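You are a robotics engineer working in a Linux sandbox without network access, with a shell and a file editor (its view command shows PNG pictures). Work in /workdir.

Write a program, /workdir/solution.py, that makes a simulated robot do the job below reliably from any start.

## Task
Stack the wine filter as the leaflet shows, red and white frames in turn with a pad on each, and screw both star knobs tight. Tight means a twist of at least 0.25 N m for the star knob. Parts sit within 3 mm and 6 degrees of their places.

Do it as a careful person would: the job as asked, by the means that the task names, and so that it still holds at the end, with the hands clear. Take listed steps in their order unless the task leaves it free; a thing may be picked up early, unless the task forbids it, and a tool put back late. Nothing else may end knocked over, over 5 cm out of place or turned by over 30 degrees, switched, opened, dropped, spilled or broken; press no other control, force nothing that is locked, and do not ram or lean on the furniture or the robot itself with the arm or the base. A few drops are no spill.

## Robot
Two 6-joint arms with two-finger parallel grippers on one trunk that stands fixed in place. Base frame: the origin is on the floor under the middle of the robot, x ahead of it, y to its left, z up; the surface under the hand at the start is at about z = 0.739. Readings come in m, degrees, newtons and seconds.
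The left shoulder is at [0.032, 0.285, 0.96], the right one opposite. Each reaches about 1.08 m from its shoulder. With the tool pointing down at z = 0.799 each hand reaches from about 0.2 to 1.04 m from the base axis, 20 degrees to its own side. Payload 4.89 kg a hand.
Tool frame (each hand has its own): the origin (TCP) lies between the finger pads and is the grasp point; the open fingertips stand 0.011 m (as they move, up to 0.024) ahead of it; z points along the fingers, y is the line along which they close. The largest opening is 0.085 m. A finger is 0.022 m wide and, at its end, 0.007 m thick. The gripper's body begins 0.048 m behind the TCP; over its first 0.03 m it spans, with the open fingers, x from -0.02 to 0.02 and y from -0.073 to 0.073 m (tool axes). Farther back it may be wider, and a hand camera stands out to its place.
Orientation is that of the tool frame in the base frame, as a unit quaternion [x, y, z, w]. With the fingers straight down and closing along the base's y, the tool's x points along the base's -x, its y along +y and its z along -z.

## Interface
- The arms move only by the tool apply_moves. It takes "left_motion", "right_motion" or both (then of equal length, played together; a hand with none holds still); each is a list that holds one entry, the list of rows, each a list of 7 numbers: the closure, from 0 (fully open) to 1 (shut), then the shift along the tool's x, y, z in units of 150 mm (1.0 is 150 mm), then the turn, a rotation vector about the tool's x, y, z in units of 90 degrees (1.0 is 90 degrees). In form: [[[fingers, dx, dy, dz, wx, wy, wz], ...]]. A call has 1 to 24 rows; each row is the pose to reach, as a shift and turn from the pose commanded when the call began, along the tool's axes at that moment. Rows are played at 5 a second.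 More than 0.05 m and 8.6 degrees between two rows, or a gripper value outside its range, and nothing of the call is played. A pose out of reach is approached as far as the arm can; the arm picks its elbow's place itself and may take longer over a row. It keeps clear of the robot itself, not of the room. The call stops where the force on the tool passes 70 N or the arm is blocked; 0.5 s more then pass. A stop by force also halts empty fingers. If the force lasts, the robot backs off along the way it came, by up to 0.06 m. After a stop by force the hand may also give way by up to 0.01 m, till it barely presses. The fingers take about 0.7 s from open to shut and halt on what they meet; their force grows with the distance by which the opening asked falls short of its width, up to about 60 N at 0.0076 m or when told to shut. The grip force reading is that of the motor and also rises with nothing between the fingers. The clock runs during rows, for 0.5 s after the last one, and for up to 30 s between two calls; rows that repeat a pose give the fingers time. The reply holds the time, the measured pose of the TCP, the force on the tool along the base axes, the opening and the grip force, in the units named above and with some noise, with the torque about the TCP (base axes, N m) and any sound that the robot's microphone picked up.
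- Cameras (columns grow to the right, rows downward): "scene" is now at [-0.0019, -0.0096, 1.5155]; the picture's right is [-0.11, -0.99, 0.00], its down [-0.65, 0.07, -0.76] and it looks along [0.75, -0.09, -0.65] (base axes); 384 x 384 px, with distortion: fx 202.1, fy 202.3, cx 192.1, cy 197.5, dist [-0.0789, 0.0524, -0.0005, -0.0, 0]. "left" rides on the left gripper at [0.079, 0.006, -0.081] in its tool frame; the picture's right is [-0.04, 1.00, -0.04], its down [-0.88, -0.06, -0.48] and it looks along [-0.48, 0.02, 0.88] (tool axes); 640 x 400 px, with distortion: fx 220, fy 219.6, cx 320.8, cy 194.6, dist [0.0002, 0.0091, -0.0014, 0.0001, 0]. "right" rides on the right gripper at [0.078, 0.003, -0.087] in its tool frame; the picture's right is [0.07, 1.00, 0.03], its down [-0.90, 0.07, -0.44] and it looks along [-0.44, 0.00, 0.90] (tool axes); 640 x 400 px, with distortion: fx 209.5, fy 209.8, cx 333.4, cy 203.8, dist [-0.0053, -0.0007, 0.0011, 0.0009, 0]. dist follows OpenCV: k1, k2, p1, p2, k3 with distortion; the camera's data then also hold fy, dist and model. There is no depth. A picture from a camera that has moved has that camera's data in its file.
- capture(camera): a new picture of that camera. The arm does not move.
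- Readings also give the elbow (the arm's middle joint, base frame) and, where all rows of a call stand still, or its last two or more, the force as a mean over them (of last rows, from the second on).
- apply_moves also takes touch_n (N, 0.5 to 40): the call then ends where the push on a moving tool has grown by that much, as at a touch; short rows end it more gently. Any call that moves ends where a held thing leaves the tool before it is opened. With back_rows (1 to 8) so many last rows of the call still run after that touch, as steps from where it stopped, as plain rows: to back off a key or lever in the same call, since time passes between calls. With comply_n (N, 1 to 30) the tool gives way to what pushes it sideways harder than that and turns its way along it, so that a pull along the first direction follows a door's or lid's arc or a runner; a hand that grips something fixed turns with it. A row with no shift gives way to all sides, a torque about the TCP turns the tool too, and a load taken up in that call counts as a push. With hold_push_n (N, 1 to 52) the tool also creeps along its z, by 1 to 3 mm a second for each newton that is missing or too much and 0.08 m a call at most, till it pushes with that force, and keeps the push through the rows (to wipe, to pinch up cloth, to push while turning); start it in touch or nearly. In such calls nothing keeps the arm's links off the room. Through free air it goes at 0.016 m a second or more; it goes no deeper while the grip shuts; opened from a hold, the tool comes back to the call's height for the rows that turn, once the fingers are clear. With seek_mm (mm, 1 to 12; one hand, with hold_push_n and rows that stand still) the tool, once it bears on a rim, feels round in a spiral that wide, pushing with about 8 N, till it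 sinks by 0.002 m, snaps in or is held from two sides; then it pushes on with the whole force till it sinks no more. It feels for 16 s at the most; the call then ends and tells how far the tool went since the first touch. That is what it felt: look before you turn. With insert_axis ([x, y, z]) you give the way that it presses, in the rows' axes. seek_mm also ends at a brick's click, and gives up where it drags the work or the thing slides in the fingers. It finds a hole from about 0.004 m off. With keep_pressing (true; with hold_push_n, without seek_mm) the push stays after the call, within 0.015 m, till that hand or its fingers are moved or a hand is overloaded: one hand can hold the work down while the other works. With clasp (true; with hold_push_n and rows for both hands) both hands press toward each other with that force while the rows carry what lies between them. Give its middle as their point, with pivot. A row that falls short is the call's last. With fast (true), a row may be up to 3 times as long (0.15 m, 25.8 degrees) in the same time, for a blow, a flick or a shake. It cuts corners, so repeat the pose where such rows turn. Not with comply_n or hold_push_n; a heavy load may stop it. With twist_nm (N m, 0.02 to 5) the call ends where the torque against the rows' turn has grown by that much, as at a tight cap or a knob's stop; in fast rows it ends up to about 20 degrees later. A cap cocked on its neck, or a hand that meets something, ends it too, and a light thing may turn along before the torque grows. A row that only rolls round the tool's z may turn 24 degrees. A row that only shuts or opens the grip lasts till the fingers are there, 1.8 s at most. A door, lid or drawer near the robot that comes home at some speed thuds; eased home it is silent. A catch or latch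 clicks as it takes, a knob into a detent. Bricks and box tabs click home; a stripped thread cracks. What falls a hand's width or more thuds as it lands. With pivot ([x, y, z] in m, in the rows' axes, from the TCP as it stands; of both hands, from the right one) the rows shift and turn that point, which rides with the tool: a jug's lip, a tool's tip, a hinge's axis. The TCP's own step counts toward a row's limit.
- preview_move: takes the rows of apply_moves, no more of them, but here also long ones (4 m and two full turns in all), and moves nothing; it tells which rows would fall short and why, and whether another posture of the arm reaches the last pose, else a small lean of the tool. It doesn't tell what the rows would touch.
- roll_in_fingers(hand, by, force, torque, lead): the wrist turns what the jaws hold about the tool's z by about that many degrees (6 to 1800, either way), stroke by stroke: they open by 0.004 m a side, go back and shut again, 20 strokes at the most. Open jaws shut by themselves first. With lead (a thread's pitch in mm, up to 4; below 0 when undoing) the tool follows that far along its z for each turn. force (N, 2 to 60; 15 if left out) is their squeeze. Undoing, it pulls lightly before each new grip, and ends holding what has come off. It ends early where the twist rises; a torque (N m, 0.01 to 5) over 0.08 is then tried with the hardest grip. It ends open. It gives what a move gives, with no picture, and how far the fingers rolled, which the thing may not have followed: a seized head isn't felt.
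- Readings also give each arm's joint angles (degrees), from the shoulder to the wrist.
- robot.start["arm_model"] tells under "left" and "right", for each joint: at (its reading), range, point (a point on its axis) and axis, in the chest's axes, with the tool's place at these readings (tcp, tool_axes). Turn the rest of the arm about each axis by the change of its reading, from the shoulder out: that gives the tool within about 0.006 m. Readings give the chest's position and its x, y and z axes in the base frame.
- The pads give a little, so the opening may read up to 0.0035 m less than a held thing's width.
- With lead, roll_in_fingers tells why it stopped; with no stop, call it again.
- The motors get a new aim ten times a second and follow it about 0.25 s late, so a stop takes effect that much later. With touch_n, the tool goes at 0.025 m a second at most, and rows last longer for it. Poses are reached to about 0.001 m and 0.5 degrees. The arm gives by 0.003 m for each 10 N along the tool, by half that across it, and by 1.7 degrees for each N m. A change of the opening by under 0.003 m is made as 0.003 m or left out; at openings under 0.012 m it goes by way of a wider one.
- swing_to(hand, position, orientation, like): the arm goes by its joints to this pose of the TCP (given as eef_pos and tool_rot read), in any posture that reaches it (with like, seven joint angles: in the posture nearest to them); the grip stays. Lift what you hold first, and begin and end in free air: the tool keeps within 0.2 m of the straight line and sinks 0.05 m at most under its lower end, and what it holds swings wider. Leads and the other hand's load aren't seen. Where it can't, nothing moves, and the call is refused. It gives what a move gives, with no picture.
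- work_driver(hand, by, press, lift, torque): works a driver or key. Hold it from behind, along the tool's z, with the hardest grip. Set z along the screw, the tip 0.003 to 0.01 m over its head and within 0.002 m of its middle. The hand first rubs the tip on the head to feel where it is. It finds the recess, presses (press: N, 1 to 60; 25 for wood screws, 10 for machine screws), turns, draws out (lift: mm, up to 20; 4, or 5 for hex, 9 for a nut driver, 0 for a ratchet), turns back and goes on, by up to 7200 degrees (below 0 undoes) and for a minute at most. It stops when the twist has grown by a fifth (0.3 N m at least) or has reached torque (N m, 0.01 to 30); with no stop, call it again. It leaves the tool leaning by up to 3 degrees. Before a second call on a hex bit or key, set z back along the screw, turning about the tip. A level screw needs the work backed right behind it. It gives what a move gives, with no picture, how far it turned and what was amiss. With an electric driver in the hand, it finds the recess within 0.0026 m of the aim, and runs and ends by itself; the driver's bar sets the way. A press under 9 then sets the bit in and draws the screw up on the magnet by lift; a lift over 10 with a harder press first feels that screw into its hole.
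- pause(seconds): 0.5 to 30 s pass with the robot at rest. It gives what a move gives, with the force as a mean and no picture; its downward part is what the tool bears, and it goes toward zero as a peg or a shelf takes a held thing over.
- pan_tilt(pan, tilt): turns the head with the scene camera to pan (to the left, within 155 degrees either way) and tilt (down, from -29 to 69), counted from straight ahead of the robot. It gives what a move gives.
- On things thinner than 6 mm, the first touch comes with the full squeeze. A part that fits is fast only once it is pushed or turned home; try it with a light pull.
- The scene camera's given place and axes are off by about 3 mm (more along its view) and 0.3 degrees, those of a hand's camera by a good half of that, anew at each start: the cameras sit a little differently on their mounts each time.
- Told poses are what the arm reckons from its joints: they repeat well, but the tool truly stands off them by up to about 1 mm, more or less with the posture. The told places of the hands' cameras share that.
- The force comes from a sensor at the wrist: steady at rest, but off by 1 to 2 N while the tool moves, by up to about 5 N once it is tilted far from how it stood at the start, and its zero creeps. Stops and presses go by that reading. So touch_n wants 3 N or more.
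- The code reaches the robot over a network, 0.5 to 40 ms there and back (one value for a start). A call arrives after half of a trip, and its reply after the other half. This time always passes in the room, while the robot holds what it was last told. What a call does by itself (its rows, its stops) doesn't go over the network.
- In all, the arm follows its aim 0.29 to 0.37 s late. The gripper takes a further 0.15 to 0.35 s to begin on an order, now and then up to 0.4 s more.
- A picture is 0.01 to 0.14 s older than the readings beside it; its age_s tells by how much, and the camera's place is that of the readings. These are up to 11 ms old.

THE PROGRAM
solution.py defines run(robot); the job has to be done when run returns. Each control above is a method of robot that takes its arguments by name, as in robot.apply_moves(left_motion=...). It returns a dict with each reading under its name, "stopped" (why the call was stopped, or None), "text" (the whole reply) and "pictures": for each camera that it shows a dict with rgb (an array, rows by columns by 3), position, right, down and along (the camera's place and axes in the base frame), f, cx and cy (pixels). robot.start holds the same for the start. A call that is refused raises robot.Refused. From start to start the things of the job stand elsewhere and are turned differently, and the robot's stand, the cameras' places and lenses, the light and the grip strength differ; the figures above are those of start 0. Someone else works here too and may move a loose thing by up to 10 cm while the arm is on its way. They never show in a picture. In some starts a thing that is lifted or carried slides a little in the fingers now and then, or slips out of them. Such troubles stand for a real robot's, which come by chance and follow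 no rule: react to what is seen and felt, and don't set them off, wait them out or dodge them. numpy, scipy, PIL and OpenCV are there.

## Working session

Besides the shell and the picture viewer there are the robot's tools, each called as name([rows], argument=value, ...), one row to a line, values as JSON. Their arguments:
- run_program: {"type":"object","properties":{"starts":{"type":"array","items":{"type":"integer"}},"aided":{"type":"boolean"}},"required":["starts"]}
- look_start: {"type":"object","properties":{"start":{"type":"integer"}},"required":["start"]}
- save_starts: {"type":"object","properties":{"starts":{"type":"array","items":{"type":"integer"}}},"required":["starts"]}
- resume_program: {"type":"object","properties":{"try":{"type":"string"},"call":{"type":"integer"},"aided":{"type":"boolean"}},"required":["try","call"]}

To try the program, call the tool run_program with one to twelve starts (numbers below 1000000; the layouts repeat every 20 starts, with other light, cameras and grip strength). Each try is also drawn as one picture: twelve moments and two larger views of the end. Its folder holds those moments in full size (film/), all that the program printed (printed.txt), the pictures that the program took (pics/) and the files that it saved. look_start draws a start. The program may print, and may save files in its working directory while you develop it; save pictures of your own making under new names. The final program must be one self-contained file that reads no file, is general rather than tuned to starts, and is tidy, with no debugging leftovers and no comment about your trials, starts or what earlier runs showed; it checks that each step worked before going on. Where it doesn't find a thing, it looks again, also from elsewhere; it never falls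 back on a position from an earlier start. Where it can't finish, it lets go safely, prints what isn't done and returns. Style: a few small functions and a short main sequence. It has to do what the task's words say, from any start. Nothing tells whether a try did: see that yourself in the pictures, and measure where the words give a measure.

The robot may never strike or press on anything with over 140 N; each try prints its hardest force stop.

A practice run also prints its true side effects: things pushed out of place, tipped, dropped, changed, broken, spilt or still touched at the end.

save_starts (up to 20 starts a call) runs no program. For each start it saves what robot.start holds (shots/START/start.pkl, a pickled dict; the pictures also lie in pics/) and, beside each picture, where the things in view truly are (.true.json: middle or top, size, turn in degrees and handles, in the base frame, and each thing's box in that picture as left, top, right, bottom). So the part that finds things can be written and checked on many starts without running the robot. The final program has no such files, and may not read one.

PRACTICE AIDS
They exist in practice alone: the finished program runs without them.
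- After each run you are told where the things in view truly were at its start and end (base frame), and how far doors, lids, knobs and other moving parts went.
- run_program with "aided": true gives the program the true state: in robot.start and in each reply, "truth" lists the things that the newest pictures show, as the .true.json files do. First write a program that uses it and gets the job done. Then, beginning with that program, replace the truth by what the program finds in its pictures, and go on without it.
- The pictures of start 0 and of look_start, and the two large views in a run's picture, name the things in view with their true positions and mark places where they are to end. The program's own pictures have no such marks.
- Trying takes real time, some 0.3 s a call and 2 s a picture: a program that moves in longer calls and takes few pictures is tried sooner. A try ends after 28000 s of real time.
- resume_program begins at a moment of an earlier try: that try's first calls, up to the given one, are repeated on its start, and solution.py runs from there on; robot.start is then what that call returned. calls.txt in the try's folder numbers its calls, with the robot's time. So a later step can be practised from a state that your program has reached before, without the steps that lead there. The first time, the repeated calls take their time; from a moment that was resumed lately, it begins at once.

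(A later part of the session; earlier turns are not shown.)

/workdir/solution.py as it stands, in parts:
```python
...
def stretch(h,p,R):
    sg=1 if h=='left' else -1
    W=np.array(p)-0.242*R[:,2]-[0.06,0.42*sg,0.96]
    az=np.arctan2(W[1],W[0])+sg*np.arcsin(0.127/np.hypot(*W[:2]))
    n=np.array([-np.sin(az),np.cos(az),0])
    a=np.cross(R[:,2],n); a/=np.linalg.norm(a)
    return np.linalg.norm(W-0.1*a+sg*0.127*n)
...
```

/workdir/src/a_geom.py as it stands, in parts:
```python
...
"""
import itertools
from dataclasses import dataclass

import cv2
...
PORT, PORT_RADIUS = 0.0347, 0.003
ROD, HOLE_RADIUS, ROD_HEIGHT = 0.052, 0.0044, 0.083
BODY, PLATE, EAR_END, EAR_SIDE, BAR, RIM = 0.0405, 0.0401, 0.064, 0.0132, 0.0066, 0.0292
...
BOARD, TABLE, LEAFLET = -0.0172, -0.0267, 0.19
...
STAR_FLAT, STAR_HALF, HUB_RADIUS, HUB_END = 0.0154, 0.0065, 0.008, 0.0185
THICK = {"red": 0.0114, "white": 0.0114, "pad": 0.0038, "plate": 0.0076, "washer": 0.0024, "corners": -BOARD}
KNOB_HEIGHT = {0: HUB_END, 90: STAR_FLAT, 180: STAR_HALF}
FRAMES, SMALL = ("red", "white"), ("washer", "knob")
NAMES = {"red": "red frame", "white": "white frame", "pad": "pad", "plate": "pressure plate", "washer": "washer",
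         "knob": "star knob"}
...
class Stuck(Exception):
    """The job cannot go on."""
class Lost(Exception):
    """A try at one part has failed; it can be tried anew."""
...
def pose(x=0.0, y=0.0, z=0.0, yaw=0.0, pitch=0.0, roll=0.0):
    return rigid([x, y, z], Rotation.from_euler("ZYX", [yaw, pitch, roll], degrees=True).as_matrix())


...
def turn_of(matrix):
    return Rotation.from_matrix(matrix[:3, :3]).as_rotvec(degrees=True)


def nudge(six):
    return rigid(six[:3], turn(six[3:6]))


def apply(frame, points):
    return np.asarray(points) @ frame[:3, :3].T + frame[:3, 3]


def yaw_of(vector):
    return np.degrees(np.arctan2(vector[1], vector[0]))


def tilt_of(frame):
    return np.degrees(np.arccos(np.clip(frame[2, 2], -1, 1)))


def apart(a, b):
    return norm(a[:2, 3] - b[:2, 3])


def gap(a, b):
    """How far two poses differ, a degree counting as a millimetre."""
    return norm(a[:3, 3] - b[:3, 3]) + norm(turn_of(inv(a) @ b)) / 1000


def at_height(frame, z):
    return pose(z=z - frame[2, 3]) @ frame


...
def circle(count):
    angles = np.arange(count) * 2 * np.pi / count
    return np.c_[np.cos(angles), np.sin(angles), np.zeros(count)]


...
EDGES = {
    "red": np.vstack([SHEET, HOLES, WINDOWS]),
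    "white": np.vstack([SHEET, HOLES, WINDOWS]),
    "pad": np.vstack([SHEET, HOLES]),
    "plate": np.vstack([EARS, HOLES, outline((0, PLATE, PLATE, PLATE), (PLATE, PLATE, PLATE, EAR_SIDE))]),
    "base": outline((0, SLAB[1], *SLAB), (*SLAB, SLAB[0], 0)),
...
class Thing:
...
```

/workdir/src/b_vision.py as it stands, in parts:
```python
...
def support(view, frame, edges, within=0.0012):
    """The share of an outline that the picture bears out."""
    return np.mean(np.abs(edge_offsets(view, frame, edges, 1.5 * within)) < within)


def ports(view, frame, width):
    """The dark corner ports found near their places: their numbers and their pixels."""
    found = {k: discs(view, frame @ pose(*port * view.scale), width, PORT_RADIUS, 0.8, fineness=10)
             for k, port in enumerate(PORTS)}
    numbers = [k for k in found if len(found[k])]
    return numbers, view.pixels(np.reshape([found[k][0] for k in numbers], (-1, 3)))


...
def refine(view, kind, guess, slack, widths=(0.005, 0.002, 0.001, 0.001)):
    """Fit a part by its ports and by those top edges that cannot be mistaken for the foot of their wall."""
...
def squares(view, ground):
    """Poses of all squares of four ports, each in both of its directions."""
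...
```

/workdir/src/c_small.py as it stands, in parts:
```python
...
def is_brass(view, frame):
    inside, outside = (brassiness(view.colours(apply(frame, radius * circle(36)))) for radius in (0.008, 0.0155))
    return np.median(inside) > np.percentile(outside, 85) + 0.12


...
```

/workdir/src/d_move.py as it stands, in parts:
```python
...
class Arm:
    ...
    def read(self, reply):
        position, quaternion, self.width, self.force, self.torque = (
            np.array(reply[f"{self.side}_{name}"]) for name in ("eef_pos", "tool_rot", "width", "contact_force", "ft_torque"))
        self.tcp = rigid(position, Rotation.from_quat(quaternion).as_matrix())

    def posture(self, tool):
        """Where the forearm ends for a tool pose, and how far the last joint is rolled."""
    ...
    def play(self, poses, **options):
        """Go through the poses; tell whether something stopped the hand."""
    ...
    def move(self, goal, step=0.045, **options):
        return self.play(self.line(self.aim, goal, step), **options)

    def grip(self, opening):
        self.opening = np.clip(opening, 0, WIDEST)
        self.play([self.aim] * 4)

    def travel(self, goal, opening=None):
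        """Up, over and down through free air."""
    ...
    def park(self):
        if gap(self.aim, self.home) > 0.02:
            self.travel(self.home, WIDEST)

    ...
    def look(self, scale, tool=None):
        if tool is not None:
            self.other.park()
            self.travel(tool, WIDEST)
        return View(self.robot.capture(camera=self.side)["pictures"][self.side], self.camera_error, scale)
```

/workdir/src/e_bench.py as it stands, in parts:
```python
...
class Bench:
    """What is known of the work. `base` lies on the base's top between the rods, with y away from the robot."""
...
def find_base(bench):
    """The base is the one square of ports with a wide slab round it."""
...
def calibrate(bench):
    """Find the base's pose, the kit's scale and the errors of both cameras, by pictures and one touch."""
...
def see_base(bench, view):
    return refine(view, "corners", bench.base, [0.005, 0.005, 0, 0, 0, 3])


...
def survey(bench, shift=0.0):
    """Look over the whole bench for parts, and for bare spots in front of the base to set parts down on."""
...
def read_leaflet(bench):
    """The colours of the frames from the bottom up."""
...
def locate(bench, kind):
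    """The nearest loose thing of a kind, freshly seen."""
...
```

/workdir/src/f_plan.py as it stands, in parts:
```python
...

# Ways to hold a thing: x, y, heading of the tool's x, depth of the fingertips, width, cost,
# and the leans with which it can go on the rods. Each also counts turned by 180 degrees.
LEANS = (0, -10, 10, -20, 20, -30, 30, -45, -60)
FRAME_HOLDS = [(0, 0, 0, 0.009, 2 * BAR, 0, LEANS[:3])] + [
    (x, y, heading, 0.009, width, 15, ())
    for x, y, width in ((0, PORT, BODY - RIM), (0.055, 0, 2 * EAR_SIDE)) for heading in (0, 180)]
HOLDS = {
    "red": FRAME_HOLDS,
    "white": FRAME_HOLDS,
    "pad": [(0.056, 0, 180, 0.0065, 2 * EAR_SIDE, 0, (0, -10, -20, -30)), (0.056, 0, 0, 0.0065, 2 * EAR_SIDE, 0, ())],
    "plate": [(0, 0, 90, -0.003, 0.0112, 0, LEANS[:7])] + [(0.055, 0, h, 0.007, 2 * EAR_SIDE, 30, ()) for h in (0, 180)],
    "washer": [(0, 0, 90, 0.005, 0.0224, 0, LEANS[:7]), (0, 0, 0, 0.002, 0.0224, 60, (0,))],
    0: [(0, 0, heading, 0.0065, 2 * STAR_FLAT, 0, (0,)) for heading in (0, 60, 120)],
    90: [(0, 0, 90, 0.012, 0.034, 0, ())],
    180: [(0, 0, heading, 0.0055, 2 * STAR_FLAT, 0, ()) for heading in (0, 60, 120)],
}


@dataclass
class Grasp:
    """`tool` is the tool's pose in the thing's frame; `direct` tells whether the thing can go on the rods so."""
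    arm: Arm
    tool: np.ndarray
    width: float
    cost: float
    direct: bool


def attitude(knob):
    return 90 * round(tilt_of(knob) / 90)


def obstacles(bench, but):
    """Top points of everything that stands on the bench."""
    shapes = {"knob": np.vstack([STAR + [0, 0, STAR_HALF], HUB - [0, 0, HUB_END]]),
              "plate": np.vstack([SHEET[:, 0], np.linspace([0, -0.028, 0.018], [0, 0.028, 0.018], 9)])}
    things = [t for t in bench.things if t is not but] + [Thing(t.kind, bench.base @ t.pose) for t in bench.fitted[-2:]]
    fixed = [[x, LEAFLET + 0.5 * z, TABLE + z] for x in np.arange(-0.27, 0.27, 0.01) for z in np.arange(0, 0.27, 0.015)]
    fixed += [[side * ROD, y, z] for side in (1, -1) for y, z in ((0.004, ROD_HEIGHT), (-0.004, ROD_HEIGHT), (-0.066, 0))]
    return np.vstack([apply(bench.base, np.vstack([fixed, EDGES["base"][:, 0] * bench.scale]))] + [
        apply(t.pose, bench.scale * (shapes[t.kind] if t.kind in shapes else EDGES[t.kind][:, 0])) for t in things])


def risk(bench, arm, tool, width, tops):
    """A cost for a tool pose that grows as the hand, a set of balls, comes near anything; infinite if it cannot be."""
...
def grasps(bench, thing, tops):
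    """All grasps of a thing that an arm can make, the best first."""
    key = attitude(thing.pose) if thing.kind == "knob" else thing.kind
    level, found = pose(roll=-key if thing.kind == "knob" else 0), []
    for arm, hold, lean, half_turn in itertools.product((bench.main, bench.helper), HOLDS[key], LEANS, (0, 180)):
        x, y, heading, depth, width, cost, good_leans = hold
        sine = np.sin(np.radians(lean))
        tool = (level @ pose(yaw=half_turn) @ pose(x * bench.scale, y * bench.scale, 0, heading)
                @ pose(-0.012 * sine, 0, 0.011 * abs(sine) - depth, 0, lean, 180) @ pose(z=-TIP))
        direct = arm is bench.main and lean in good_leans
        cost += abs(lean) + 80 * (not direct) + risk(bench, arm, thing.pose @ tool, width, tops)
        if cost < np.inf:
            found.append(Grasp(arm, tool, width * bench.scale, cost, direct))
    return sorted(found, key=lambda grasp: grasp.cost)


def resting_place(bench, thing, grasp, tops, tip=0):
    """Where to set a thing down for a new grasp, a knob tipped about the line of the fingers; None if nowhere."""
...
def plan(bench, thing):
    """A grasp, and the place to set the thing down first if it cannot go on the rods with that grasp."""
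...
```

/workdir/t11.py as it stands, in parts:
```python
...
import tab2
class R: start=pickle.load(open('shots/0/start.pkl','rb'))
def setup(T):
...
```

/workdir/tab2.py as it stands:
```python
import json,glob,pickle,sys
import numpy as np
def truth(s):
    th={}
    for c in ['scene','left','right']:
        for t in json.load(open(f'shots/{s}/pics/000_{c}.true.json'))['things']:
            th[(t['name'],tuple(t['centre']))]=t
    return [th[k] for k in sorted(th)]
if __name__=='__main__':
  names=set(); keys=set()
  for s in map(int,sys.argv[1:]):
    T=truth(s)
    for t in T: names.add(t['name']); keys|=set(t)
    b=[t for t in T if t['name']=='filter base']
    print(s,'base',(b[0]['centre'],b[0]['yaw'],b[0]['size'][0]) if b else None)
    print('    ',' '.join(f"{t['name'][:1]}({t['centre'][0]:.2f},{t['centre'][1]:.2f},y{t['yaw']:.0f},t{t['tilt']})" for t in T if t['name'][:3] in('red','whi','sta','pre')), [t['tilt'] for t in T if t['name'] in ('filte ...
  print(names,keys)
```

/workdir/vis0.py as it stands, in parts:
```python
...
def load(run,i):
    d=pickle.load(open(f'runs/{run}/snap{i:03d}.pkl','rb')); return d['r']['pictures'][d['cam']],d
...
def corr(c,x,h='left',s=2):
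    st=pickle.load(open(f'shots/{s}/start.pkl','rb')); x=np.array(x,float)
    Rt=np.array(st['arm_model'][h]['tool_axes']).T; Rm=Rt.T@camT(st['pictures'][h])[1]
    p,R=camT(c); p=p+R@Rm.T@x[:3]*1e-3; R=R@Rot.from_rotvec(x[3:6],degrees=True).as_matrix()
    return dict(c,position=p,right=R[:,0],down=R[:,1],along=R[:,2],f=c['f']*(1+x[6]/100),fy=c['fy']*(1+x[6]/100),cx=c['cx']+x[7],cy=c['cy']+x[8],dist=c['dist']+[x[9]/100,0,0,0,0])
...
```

```bash
cd /workdir; python3 - <<'EOF'
import pickle
print([j['range'] for j in pickle.load(open('shots/0/start.pkl','rb'))['arm_model']['left']['joints']] if 'joints' in pickle.load(open('shots/0/start.pkl','rb'))['arm_model']['left'] else pickle.load(open('shots/0/start.pkl','rb'))['arm_model']['left'])
s=open('src/f_plan.py').read()
a=s.index("# Ways to hold"); b=s.index("def attitude")
s=s[:a]+'''LEANS = (0, -10, 10, -20, 20, -30, 30, -45, -60)


@dataclass
class Hold:
    """A way to hold a thing; it also counts turned half round. With the `good` leans the thing can go on the rods."""
    width: float
    depth: float
    heading: float
    good: tuple = ()
    cost: float = 0
    x: float = 0
    y: float = 0
    cant: float = 0


@dataclass
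class Grasp:
    """`tool` is the tool's pose in the frame of the thing, and `start` the thing's pose once it is gripped."""
    arm: Arm
    tool: np.ndarray
    start: np.ndarray
    width: float
    cost: float
    direct: bool


BY_EAR = [Hold(2 * EAR_SIDE, 0.0065, heading, cost=20, x=0.056) for heading in (0, 180)]
BY_BAR = [Hold(2 * BAR, 0.009, 0, LEANS[:3])] + [
    Hold(BODY - RIM, 0.009, heading, cost=15 + 3 * cant, y=PORT, cant=cant) for heading in (0, 180) for cant in (0, 12, 24)]
HOLDS = {
    "red": BY_BAR + BY_EAR,
    "white": BY_BAR + BY_EAR,
    "pad": [Hold(2 * EAR_SIDE, 0.0065, 180, (0, -10, -20, -30), x=0.056)] + BY_EAR,
    "plate": [Hold(0.0112, -0.003, 90, LEANS[:7])] + BY_EAR,
    "washer": [Hold(0.0224, 0.005, 90, LEANS[:7]), Hold(0.0224, 0.002, 0, (0,), cost=60)],
    0: [Hold(2 * STAR_FLAT, 0.0065, heading, (0,)) for heading in (0, 60, 120)],
    90: [Hold(0.034, 0.012, 90)],
    180: [Hold(2 * STAR_FLAT, 0.0055, heading) for heading in (0, 60, 120)],
}


'''+s[b:]
a=s.index("        x, y, heading, depth"); b=s.index("    return sorted(found")
s=s[:a]+'''        sine = np.sin(np.radians(lean))
        seat = level @ pose(yaw=half_turn) @ pose(hold.x * bench.scale, hold.y * bench.scale, -hold.depth)
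        tool = seat @ pose(yaw=hold.heading) @ pose(-0.012 * sine, 0, 0.011 * abs(sine), 0, lean, 180) @ pose(z=-TIP)
        start = thing.pose @ seat @ pose(roll=-hold.cant) @ inv(seat)
        direct = arm is bench.main and lean in hold.good
        cost = hold.cost + abs(lean) + 80 * (not direct) + risk(bench, arm, start @ tool, hold.width, tops)
        if cost < np.inf:
            found.append(Grasp(arm, tool, start, hold.width * bench.scale, cost, direct))
'''+s[b:]
open('src/f_plan.py','w').write(s)
EOF
cat > src/g_job.py <<'EOF'


# ---------------------------------------------------------------- the job

def pick(bench, thing, grasp):
    """Grip a thing and return its pose in the tool's frame."""
    arm, tool = grasp.arm, grasp.start @ grasp.tool
    arm.other.park()
    arm.travel(pose(z=0.03) @ tool, grasp.width + 0.013)
    arm.move(tool, 0.0025, touch_n=4)
    arm.grip(grasp.width - (0.003 if thing.kind == "washer" else 0.008))
    if abs(arm.width - grasp.width) > (0.0045 if thing.kind == "knob" else 0.002):
        arm.grip(grasp.width + 0.013)
        raise Lost("the grasp missed")
    bench.load = arm, thing, grasp
    return inv(arm.aim) @ grasp.start


def release(bench):
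    arm, bench.load = bench.load[0], None
    arm.grip(arm.width + 0.01)


def put_down(bench, held, place):
    arm, thing, _ = bench.load
    arm.travel(pose(z=0.018) @ place @ inv(held))
    arm.move(pose(z=-0.006) @ place @ inv(held), 0.0015, touch_n=4)
    release(bench)
    thing.pose = place


def let_go(bench):
    """Set down whatever a hand still holds."""
    if bench.load:
        arm, thing, grasp = bench.load
        place = resting_place(bench, thing, grasp, obstacles(bench, thing))
        with suppress(Lost):
            if arm.width > arm.opening + 0.001 and place is not None:
                put_down(bench, inv(grasp.tool), place)
    bench.load = None


def fetch(bench, kind):
    """Get a part into the main hand, by way of the table if need be; return its pose in the tool's frame."""
    for _ in range(6):
        thing = locate(bench, kind)
        grasp, place = plan(bench, thing)
        held = pick(bench, thing, grasp)
        if place is None:
            return held
        put_down(bench, held, place)
    raise Lost("it does not come to lie so that it can be fitted")


def see_held(bench, kind, held):
    """How the part sits in the fingers now."""
    arm = bench.main
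    if arm.width < arm.opening + 0.001:
        raise Lost("it left the fingers")
    if kind == "knob":
        return held
    view, tips = arm.look(bench.scale), pose(z=TIP)
    slack = [0.002, 0.002, 0.0005, 2, 2, 0] if kind == "washer" else [0.003] * 3 + [3] * 3
    slips = [pose()] + [nudge(sign * np.array(slip)) for slip in SLIPS for sign in (1, -1)]
    fits = [refine(view, kind, arm.tcp @ tips @ slip @ inv(tips) @ held, slack) for slip in slips]
    scores = [support(view, fit, EDGES[kind], 0.0007) + 0.06 * (fit is fits[0]) for fit in fits]
    if max(scores) < 0.6:
        raise Lost("it has shifted in the fingers")
    return inv(arm.tcp) @ fits[np.argmax(scores)]


def thread_on(bench, kind, held, seat):
    """Get the held part over the ends of the rods, feeling round if it lands on them."""
    arm = bench.main
    brim = at_height(seat, bench.at(0, 0, ROD_HEIGHT + THICK[kind])[2, 3])
    turns = [brim @ pose(yaw=yaw) for yaw in range(0, 360, 60 if kind == "knob" else 180)]
    brim = min(turns, key=lambda b: arm.stretch(b @ inv(held)) + abs(arm.posture(b @ inv(held))[1]) / 10000)
    holes = np.zeros((1, 3)) if kind in SMALL else [[ROD, 0, 0], [-ROD, 0, 0]]
    arm.travel(pose(z=0.012) @ brim @ inv(held))
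    for k in range(20):
        held = see_held(bench, kind, held)
        tool = brim @ pose(*0.0006 * np.sqrt(k) * np.array([np.sin(2.4 * k), np.cos(2.4 * k)])) @ inv(held)
        arm.move(pose(z=0.0025) @ tool, 0.004)
        arm.move(pose(z=-0.0055) @ tool, 0.0008, touch_n=3)
        held = see_held(bench, kind, held)
        if apply(arm.tcp @ held, holes)[:, 2].max() < brim[2, 3] - 0.003:
            return held
        arm.move(pose(z=0.006) @ tool, 0.004)
    raise Lost("it does not go on the rods")


def lower(bench, kind, held, seat):
    """Slide the held part down the rods, wiggling it over the shoulder where their thread ends."""
    arm = bench.main
    underside = (arm.aim @ held)[2, 3] - THICK[kind] * bench.scale
    lowest = min(underside, *apply(arm.aim, [[0.011, 0, TIP], [-0.011, 0, TIP]])[:, 2])
    way, shoulder = lowest - seat[2, 3] + THICK[kind] * bench.scale, underside - bench.at(0, 0, SHOULDER)[2, 3]
    top, snag = arm.aim, shoulder
    for _ in range(4):
        depth, poses = top[2, 3] - arm.aim[2, 3], []
        while depth < way:
            tight = abs(depth - snag) < 0.003 and snag < way - 0.002
            depth = min(depth + (0.0003 if tight else 0.003), way)
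            poses.append(pose(*0.0006 * tight * circle(7)[len(poses) % 7, :2], -depth) @ top)
        arm.play(poses, touch_n=7)
        snag = top[2, 3] - arm.aim[2, 3]
        if snag > way - 0.004:
            return


def screw(bench, seat):
    """Turn the knob in the fingers until it is tight."""
    arm = bench.main
    for _ in range(6):
        reply = arm.robot.roll_in_fingers(hand=arm.side, by=720, force=20, torque=TIGHT, lead=1.25)
        arm.read(reply)
        arm.aim, arm.opening = arm.tcp, arm.width
        if reply["fingers rolled"] < 700:
            break
    bench.load = None


def see_fitted(bench, part):
    """Look from above: follow the base, and return the pose of the part on the rods relative to its place."""
    view = bench.main.look(bench.scale, bench.overview)
    bench.base = see_base(bench, view) @ bench.overview_bias
    seat = bench.base @ part.pose
    if part.kind == "washer":
        return pose() if is_brass(view, seat) else None
    if part.kind == "plate":
        found = [refine(view, "plate", seat, [0.003] * 3 + [3] * 3)]
        found = [frame for frame in found if support(view, frame, EDGES["plate"]) > 0.6 and len(ports(view, frame, 0.006)[0]) < 2]
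    else:
        found = [frame @ pose(yaw=90 * k) for frame, _ in squares(view, seat @ pose(z=0.015)) for k in range(4)]
    found = [inv(seat) @ frame for frame in found if apart(frame, seat) < 0.005 and frame[:3, 0] @ seat[:3, 0] > 0.9]
    return max(found, key=lambda frame: frame[2, 3], default=None)


def seated(bench, part):
    """Whether a part lies in its place. One that has caught on the rods is pushed down at its high end."""
    arm = bench.main
    for _ in range(5):
        off = see_fitted(bench, part)
        if off is None or off[2, 3] < 0.002:
            return off is not None and off[2, 3] > -0.002
        spot = bench.base @ part.pose @ pose(np.clip(off[2, 0], -0.018, 0.018), 0, TIP) @ DOWN
        arm.travel(pose(z=off[2, 3] + 0.03) @ spot, 0.0)
        arm.move(spot, 0.003, touch_n=10)
    raise Stuck(f"the {NAMES[part.kind]} is caught on the rods")


def add(bench, part):
    """Fetch a part and fit it, trying anew after a mishap."""
    for _ in range(6):
        try:
            held, seat = fetch(bench, part.kind), bench.base @ part.pose
            held = thread_on(bench, part.kind, held, seat)
            bench.things.remove(bench.load[1])
            if part.kind == "knob":
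                screw(bench, seat)
            else:
                lower(bench, part.kind, held, seat)
                release(bench)
        except Lost as mishap:
            print(f"{NAMES[part.kind]}: {mishap}")
            let_go(bench)
        if part.kind == "knob" or seated(bench, part):
            bench.fitted.append(part)
            return
    raise Stuck(f"the {NAMES[part.kind]} cannot be fitted")


def parts_list(colours, scale):
    """The parts in the order of fitting, each with its place relative to the base."""
    kinds = [kind for colour in colours for kind in (colour, "pad")] + ["plate", "washer", "knob"]
    tops = np.cumsum([THICK[kind] for kind in kinds])
    return [Thing(kind, pose(x * scale, 0, top * scale))
            for kind, top in zip(kinds, tops) for x in ((ROD, -ROD) if kind in SMALL else (0,))]


def run(robot):
    bench, parts = Bench(robot), parts_list(2 * FRAMES, 1.0)
    try:
        bench.base = find_base(bench)
        calibrate(bench)
        parts = parts_list(read_leaflet(bench), bench.scale)
        survey(bench)
        for part in parts:
            add(bench, part)
    except (Stuck, Lost, robot.Refused) as trouble:
        let_go(bench)
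        print(f"Stopped: {trouble}. Not done:", ", ".join(NAMES[part.kind] for part in parts[len(bench.fitted):]))
    for arm in (bench.main, bench.helper):
        with suppress(Lost):
            arm.park()
EOF
python3 - <<'EOF'
s=open('/workdir/src/a_geom.py').read()
s=s.replace("import itertools\n","import itertools\nfrom contextlib import suppress\n")
s=s.replace("ROD, HOLE_RADIUS, ROD_HEIGHT = 0.052, 0.0044, 0.083","ROD, HOLE_RADIUS, ROD_HEIGHT, SHOULDER = 0.052, 0.0044, 0.083, 0.06")
s=s.replace('"corners": -BOARD}','"knob": HUB_END,\n         "corners": -BOARD}')
open('/workdir/src/a_geom.py','w').write(s)
s=open('/workdir/src/g_job.py').read()
s=s.replace("the job\n\n","the job\n\nTIGHT = 0.4\nSLIPS = [(0.004, 0, 0, 0, 0, 0), (0, 0, 0.003, 0, 0, 0), (0, 0, 0, 0, 6, 0), (0, 0, 0, 0, 13, 0)]\n\n\n",1)
open('/workdir/src/g_job.py','w').write(s)
EOF
cat > dev.py <<'EOF'


# ======== DEV ========
import pickle as _pk, time as _tm
np.set_printoptions(suppress=True, linewidth=200, precision=2)
_S = {'clock': 0, 'n': 0, 'bench': None, 'ctx': [], 'truth': None}
def _six(m): return None if m is None else np.r_[m[:3, 3] * 1000, turn_of(m)].round(2)
def _rel(m): return None if m is None else _six(inv(_S['bench'].base) @ m).round(1)
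def _log(*a): print('%6.1f' % _S['clock'], ' ' * len(_S['ctx']), *a)
def _wrap(name, after=None, before=None):
    f = globals()[name]
    def g(*a, **k):
        if a and isinstance(a[0], Bench): _S['bench'] = a[0]
        if before: _log(name + '>', *before(*a))
        _S['ctx'].append(name)
        try: r = f(*a, **k)
        finally: _S['ctx'].pop()
        if after: _log(name, *after(r, *a))
        return r
    globals()[name] = g
def _read(self, reply, f=Arm.read):
    f(self, reply); _S['clock'] = reply['clock']
    if reply.get('stopped') and 'as much as was asked' not in reply['stopped']: _log('STOP', reply['stopped'])
    if 'fingers rolled' in reply: _log('ROLL', [l for l in reply['text'].split('\n') if not l.startswith(('left_', 'right_', 'chest', 'head', 'clock'))], _rel(self.tcp @ DOWN), self.force, self.torque, self.width)
Arm.read = _read
def _play(self, poses, f=Arm.play, **k):
    r = f(self, poses, **k)
    if k or r or gap(self.aim, self.tcp) > 0.003 or _S['ctx'][-1:] == ['thread_on']:
        _log('  .', self.side[0], _S['ctx'][-1:], 'TOUCH' if r else '', _rel(self.tcp)[:3], 'lag', (_S['bench'].base[:3, :3].T @ (self.tcp - self.aim)[:3, 3] * 1000).round(1), turn_of(self.tcp @ inv(self.aim)).round(1), 'F', (_S['bench'].base[:3, :3].T @ self.force).round(1), 'w', self.width)
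    return r
Arm.play = _play
def _look(self, scale, tool=None, f=Arm.look):
    v = f(self, scale, tool); b = _S['bench']; p = dict(v.picture); p['rgb'] = cv2.imencode('.png', np.asarray(p['rgb']))[1]
    _pk.dump(dict(p=p, err=self.camera_error, scale=scale, tcp=self.tcp, base=b.base, ctx=list(_S['ctx']), side=self.side, clock=_S['clock']), open('v%03d.pkl' % _S['n'], 'wb')); _S['n'] += 1
    return v
Arm.look = _look
_v = lambda: 'v%d' % (_S['n'] - 1)
_wrap('find_base', lambda r, b: [_v(), _six(r)])
_wrap('calibrate', lambda r, b: [_v(), b.main.side, _six(b.base), 'scale %.4f' % b.scale, *[a.camera_error * ([1e3] * 3 + [1] * 3 + [100, 1, 1]) for a in (b.main, b.helper)], 'bias', _six(b.overview_bias)])
_wrap('read_leaflet', lambda r, b: [_v(), r])
_wrap('survey', lambda r, b, *a: [_v(), sorted(t.kind for t in b.things), 'bare', len(b.bare)])
_wrap('examine', lambda r, b, t: [_v(), t.kind, _rel(t.pose), '->', r and _rel(r.pose)])
_wrap('plan', lambda r, b, t: [r[0].arm.side, 'cost %.0f' % r[0].cost, 'tip', (apply(r[0].tool, [0, 0, TIP]) * 1000).round(), 'lean %.0f' % (180 - tilt_of(r[0].start @ r[0].tool)), 'place', _rel(r[1])])
_wrap('pick', lambda r, b, t, g: [g.arm.width, _six(g.tool @ r)[:3]])
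_wrap('put_down')
_wrap('see_held', lambda r, b, k, h: [_v(), _six(inv(h) @ r), 'at', _six(inv(b.base) @ b.main.tcp @ r)[:3], 'yaw %.2f' % ((yaw_of((inv(b.base) @ b.main.tcp @ r)[:3, 0]) + 90) % 180 - 90), 'tilt %.1f' % tilt_of(b.main.tcp @ r)])
_wrap('thread_on')
_wrap('lower')
_wrap('screw')
_wrap('see_base', lambda r, b, v: [_six(inv(b.base) @ r @ b.overview_bias)[[0, 1, 5]] if b.overview_bias is not None else '', 'sup %.2f' % support(v, r, EDGES['corners'])])
_wrap('see_fitted', lambda r, b, p: [_v(), _six(r)])
_wrap('seated')
_wrap('add', before=lambda b, p: ['=====', len(b.fitted), p.kind, 'cpu %.0f' % _tm.process_time()])
EOF
cat > build.sh <<'EOF'
#!/bin/sh
# usage: build.sh [extra files]; concatenates src into solution.py
cat src/*.py "$@" > solution.py && python3 -m py_compile solution.py && wc -l solution.py
EOF
chmod +x build.sh; ./build.sh dev.py; python3 t11.py | sed -n '4p'
```

```text
{'at': [11.91, 5.51, 0.0, 104.98, 110.49, 89.97, 11.91], 'range': [[-170.0, 170.0], [-95.0, 112.0], [0.0, 0.0], [2.0, 164.0], [-66.0, 273.0], [-170.0, 170.0], [-175.0, 175.0]], 'point': [[0.06, 0.42, 0.0], [0.0315, 0.285, 0.0], [0.0315, 0.285, 0.0], [0.0985, 0.4047, 0.423], [0.4578, 0.3289, 0.2859], [0.4315, 0.2047, 0.2859], [0.5294, 0.1839, 0.1859]], 'axis': [[0.0, 0.0, -1.0], [0.2065, 0.9785, 0.0], [0.0, 0.0, 0.0], [0.2065, 0.9785, 0.0], [-0.2065, -0.9785, 0.0], [0.9785, -0.2065, 0.0001], [0.0, 0.0006, 1.0]], 'slides': [False, False, False, False, False, False, False], 'tcp': [0.5294, 0.1839, 0.0438], 'tool_axes': [[-1.0, 0.0002, 0.0], [0.0002, 1.0, -0.0006], [0.0, -0.0006, -1.0]]}
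1063 solution.py
3 l 13 2.7s white:r0s/c55>l0/c3
```

run_program(starts=[2,10])

```text
start 2: the program ran to its end; ended at 889 s after 506 calls; force stops 0; side effects: none; picture: runs/011_start2/film.png
truly, at the start (base frame, m): red filter frame middle [0.485, 0.377, 0.756], turned 16.0 degrees; filter pad middle [0.574, 0.218, 0.764], turned -5.0 degrees; white filter frame middle [0.78, -0.367, 0.756], turned 74.0 degrees; filter pad middle [0.613, -0.197, 0.764], turned 0.0 degrees; red filter frame middle [0.758, 0.373, 0.759], turned 91.0 degrees; filter pad middle [0.725, 0.233, 0.764], turned -169.0 degrees; white filter frame middle [0.569, -0.391, 0.754], turned 178.0 degrees; filter pad middle [0.765, -0.183, 0.764], turned -153.0 degrees; pressure plate middle [0.764, 0.007, 0.765], turned -43.0 degrees; washer middle [0.664, 0.149, 0.762], turned 128.0 degrees; washer middle [0.688, -0.101, 0.762], turned 87.0 degrees; star knob middle [0.519, 0.0, 0.756], turned -58.0 degrees; star knob middle [0.476, -0.09, 0.756], turned 53.0 degrees; filter base middle [0.628, 0.016, 0.804], turned -84.0 degrees; grey plastic board middle [0.67, 0.02, 0.753], turned -84.0 degrees; wine filter leaflet middle [0.931, 0.078, 0.876], turned -81.0 degrees
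truly, at the end (base frame, m): red filter frame middle [0.638, 0.017, 0.776], turned -84.0 degrees; filter pad middle [0.638, 0.017, 0.783], turned 96.0 degrees; white filter frame middle [0.638, 0.017, 0.821], turned 96.0 degrees; red filter frame middle [0.639, 0.018, 0.806], turned -84.0 degrees; white filter frame middle [0.639, 0.017, 0.791], turned -84.0 degrees; pressure plate middle [0.639, 0.018, 0.844], turned -84.0 degrees; star knob middle [0.519, 0.0, 0.756], turned -58.0 degrees; star knob middle [0.476, -0.09, 0.756], turned 53.0 degrees
1   pick 0.0224 [ 0. -0. -0.]
 791.1      . l ['thread_on']  [124.1  37.2 150.3] lag [-0.3  0.   0.3] [-0.1 -0.1 -0. ] F [-0.8  0.4 -0.7] w 0.0224
 792.8      . l ['thread_on']  [ 51.5   0.2 115.4] lag [-0.4  0.2  0.1] [-0.1 -0.  -0. ] F [0.1 0.4 0. ] w 0.0224
 792.8    see_held v130 [ 0.18  1.51 -0.68 -1.75 -0.06  0.  ] at [51.77  1.74 96.72] yaw -0.04 tilt 1.8
 794.6      . l ['thread_on']  [ 51.7  -2.  106.6] lag [-0.   0.1  0.2] [ 0.2 -0.1 -0. ] F [-0.6  0.1  0. ] w 0.0224
 796.7      . l ['thread_on'] TOUCH [ 52.1  -2.1 103.5] lag [ 0.3 -0.1  0. ] [ 0.2  0.  -0. ] F [-0.3  0.7  0.4] w 0.0224
 796.7    see_held v131 [-0.27  0.47 -0.57  0.76 -0.52  0.  ] at [51.94  0.41 84.31] yaw -0.05 tilt 0.8
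 798.3      . l ['thread_on']  [ 51.7  -2.4 109.9] lag [-0.1 -0.3 -0. ] [ 0.2  0.  -0. ] F [ 0.   0.3 -0.5] w 0.0224
 798.3    see_held v132 [ 0.35  0.65 -0.5   0.7  -0.06 -0.  ] at [51.86  0.8  90.21] yaw -0.05 tilt 1.5
 799.6      . l ['thread_on']  [ 52.9  -3.1 107.7] lag [0.6 0.  0.1] [ 0.3  0.  -0. ] F [ 0.   0.4 -0.4] w 0.0224
 801.5      . l ['thread_on'] TOUCH [ 52.7  -3.1 103.5] lag [ 0.4  0.  -0.1] [ 0.3  0.  -0. ] F [-0.2  0.3  0.7] w 0.0224
 801.5    see_held v133 [-0.07  0.29 -0.74  0.67  0.86 -0.  ] at [52.6  -0.12 83.  ] yaw -0.03 tilt 1.3
 803.0      . l ['thread_on']  [ 52.7  -3.1 111.4] lag [0.4 0.  0.3] [ 0.3 -0.1 -0. ] F [ 0.1  0.5 -0.2] w 0.0224
 803.0    see_held v134 [-0.07  0.39 -0.48  0.19 -0.31  0.  ] at [52.51  0.31 90.43] yaw -0.03 tilt 1.3
 804.4      . l ['thread_on']  [ 50.8  -2.6 108.4] lag [-0.2  0.4 -0.4] [ 0.1  0.1 -0. ] F [-0.1  0.  -0.7] w 0.0224
 806.6      . l ['thread_on'] TOUCH [ 51.1  -2.8 103.5] lag [0.2 0.2 0. ] [ 0.1  0.1 -0. ] F [-0.2  0.3 -0.1] w 0.0224
 806.6    see_held v135 [ 0.01  0.59 -0.35  1.09  0.76  0.  ] at [51.23  0.87 82.12] yaw -0.03 tilt 1.3
 808.9    STOP stopped in row 4 (left hand): the held thing left the tool; the commanded pose is now the measured one
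washer: it left the fingers
 811.9     see_base [-0.12 -0.04 -0.05] sup 0.92
 811.9    see_fitted v136 [0. 0. 0. 0. 0. 0.]
 811.9  add> ===== 10 washer cpu 101
 847.3   survey v148 ['knob', 'knob', 'knob', 'knob', 'knob', 'knob', 'knob', 'knob', 'knob'] bare 8
 868.6      . l ['survey']  [  0.7 167.8 177.8] lag [ 0.7 -2.2 -2.2] [ 0.1  0.1 -0.3] F [-0.  -0.2 -0.7] w 0.0853
 884.9   survey v160 ['knob', 'knob', 'knob', 'knob', 'knob', 'knob', 'knob', 'knob', 'knob'] bare 8
Stopped: no loose washer is to be seen. Not done: washer, star knob, star knob

start 10: the program ran to its end; ended at 630 s after 364 calls; force stops 0; side effects: none; picture: runs/011_start10/film.png
truly, at the start (base frame, m): red filter frame middle [0.585, 0.371, 0.763], turned 169.0 degrees; filter pad middle [0.606, 0.203, 0.769], turned 173.0 degrees; white filter frame middle [0.818, -0.371, 0.762], turned 146.0 degrees; filter pad middle [0.583, -0.222, 0.769], turned 30.0 degrees; red filter frame middle [0.509, -0.359, 0.764], turned -25.0 degrees; filter pad middle [0.772, 0.196, 0.769], turned -176.0 degrees; white filter frame middle [0.789, 0.331, 0.764], turned -4.0 degrees; filter pad middle [0.747, -0.235, 0.769], turned -178.0 degrees; pressure plate middle [0.781, 0.015, 0.771], turned -106.0 degrees; washer middle [0.693, 0.113, 0.767], turned -93.0 degrees; washer middle [0.678, -0.146, 0.767], turned -93.0 degrees; star knob middle [0.534, 0.028, 0.771], turned -142.0 degrees; star knob middle [0.495, -0.109, 0.761], turned -91.0 degrees; filter base middle [0.631, -0.014, 0.811], turned -93.0 degrees; grey plastic board middle [0.676, -0.016, 0.758], turned -93.0 degrees
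truly, at the end (base frame, m): red filter frame middle [0.642, -0.014, 0.813], turned 88.0 degrees; filter pad middle [0.642, -0.014, 0.805], turned 86.0 degrees; white filter frame middle [0.818, -0.371, 0.762], turned 146.0 degrees; filter pad middle [0.642, -0.014, 0.789], turned -93.0 degrees; red filter frame middle [0.642, -0.015, 0.782], turned 87.0 degrees; filter pad middle [0.772, 0.196, 0.769], turned -176.0 degrees; white filter frame middle [0.642, -0.015, 0.797], turned -93.0 degrees; filter pad middle [0.642, -0.014, 0.821], turned 87.0 degrees; pressure plate middle [0.781, 0.015, 0.771], turned -106.0 degrees; washer middle [0.693, 0.113, 0.767], turned -93.0 degrees; washer middle [0.678, -0.146, 0.767], turned -93.0 degrees; star knob middle [0.534, 0.029, 0.771], turned -142.0 degrees; star knob middle [0.495, -0.109, 0.761], turned -91.0 degrees
.]
 491.4      . r ['thread_on']  [ -83.6 -211.   150.4] lag [ 0.1 -0.4  0.4] [ 0.1 -0.3  0. ] F [-0.3  0.6 -0.4] w 0.014
 493.6      . r ['thread_on']  [  0.    0.  125.5] lag [0.  0.  0.9] [ 0.1 -0.2  0.1] F [-0.2  0.7  0.6] w 0.014
 493.6    see_held v91 [-0.16 -0.48 -0.4   0.4   0.71 -0.21] at [  0.17   0.59 111.11] yaw -0.11 tilt 0.6
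 495.9      . r ['thread_on']  [ -0.2  -0.2 115.7] lag [-0.2  0.4  0.2] [-0.1  0.2 -0.1] F [-0.   0.8  0.1] w 0.014
 498.6      . r ['thread_on']  [ -0.2  -0.3 107.4] lag [-0.2  0.3 -0.1] [-0.1  0.2 -0.1] F [ 0.3  0.2 -0.1] w 0.014
 498.6    see_held v92 [ 0.21  0.09  0.02  0.18 -0.12  0.09] at [-0.35  0.18 93.03] yaw -0.03 tilt 0.4
 506.6      . r ['lower']  [-0.2 -1.1 58.1] lag [-0.2 -0.5  0.1] [-0.1 -0.1  0.2] F [-0.   0.4  0.1] w 0.014
 513.9     see_base [ 0.   -1.04 -0.58] sup 0.58
 513.9    see_fitted v93 [ 0.19  0.21 -0.6  -0.04 -0.18  0.95]
 513.9  add> ===== 5 pad cpu 82
 516.3   examine v94 pad [214.8 118.3  -4.2   0.   -0.  -84.3] -> [215.  118.7  -4.6   0.    0.6  95.8]
 516.3   plan right cost 0 tip [58.  0. -6.] lean 1 place None
 522.7      . r ['pick']  [209.3 177.1  12. ] lag [0.  0.2 0.5] [-0.1 -0.  -0.1] F [-0.8  0.9  0.1] w 0.041
 525.0   pick 0.0277 [-0.  0. -0.]
 527.1      . r ['thread_on']  [209.2 177.  150.1] lag [-0.1  0.   0.1] [-0.1 -0.  -0.1] F [-0.7  0.9  0.1] w 0.0277
 530.8      . r ['thread_on']  [ 59.   -0.7 120.1] lag [ 0.5 -0.7  0.9] [ 0.1 -0.1  0.2] F [-0.6  0.6  0.6] w 0.0277
 530.8    see_held v95 [ 0.18 -0.27 -0.67 -0.3  -0.26 -0.17] at [  0.69  -1.12 103.02] yaw 0.02 tilt 0.3
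 532.8      . r ['thread_on']  [ 59.    0.2 110.4] lag [ 0.6 -0.1  0.3] [-0.2  0.2  0. ] F [-0.4  0.3  0.4] w 0.0277
 535.5      . r ['thread_on']  [ 59.1   0.2 101.7] lag [ 0.7 -0.1 -0.4] [-0.2  0.2  0. ] F [-0.5  0.4  0.5] w 0.0277
 535.5    see_held v96 [-0.09 -0.01  0.38  0.    0.04 -0.  ] at [ 0.64 -0.23 84.99] yaw 0.01 tilt 0.3
 542.4      . r ['lower']  [58.6  0.2 66.6] lag [ 0.2 -0.2 -0.1] [-0.2  0.2  0. ] F [-0.5  0.9  0.9] w 0.0277
 549.4     see_base [ 2.56  0.01 -0.08] sup 0.73
 549.4    see_fitted v97 [-2.76  0.17 -0.5  -0.06 -0.24  0.14]
 549.4  add> ===== 6 white cpu 85
 586.4   survey v109 ['knob', 'knob', 'knob', 'knob', 'pad', 'plate', 'washer', 'washer'] bare 10
 625.6   survey v121 ['knob', 'knob', 'knob', 'knob', 'knob', 'pad', 'plate', 'washer', 'washer'] bare 11
Stopped: no loose white frame is to be seen. Not done: white frame, pad, pressure plate, washer, washer, star knob, star knob
```

```bash
cd /workdir; ls; wc -l src/* dev.py; cat build.sh
```

```text
__pycache__
ba.py
build.sh
cal.pkl
dev.py
ex1.py
ex2.py
ex3.py
ex4.py
ex5.py
ex6.py
ex7.py
lib0.py
lib1.py
m.png
mont.py
mont2.py
pics
reach.py
runs
shots
solution.py
src
start0
t1.py
t10.py
t11.py
t2.py
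t3.py
t4.py
t4b.py
t5.py
t6.py
t7.py
t8.py
t9.py
tab.py
tab2.py
vis0.py
  138 src/a_geom.py
  185 src/b_vision.py
   92 src/c_small.py
  116 src/d_move.py
  159 src/e_bench.py
  121 src/f_plan.py
  199 src/g_job.py
   53 dev.py
 1063 total
#!/bin/sh
# usage: build.sh [extra files]; concatenates src into solution.py
cat src/*.py "$@" > solution.py && python3 -m py_compile solution.py && wc -l solution.py
```

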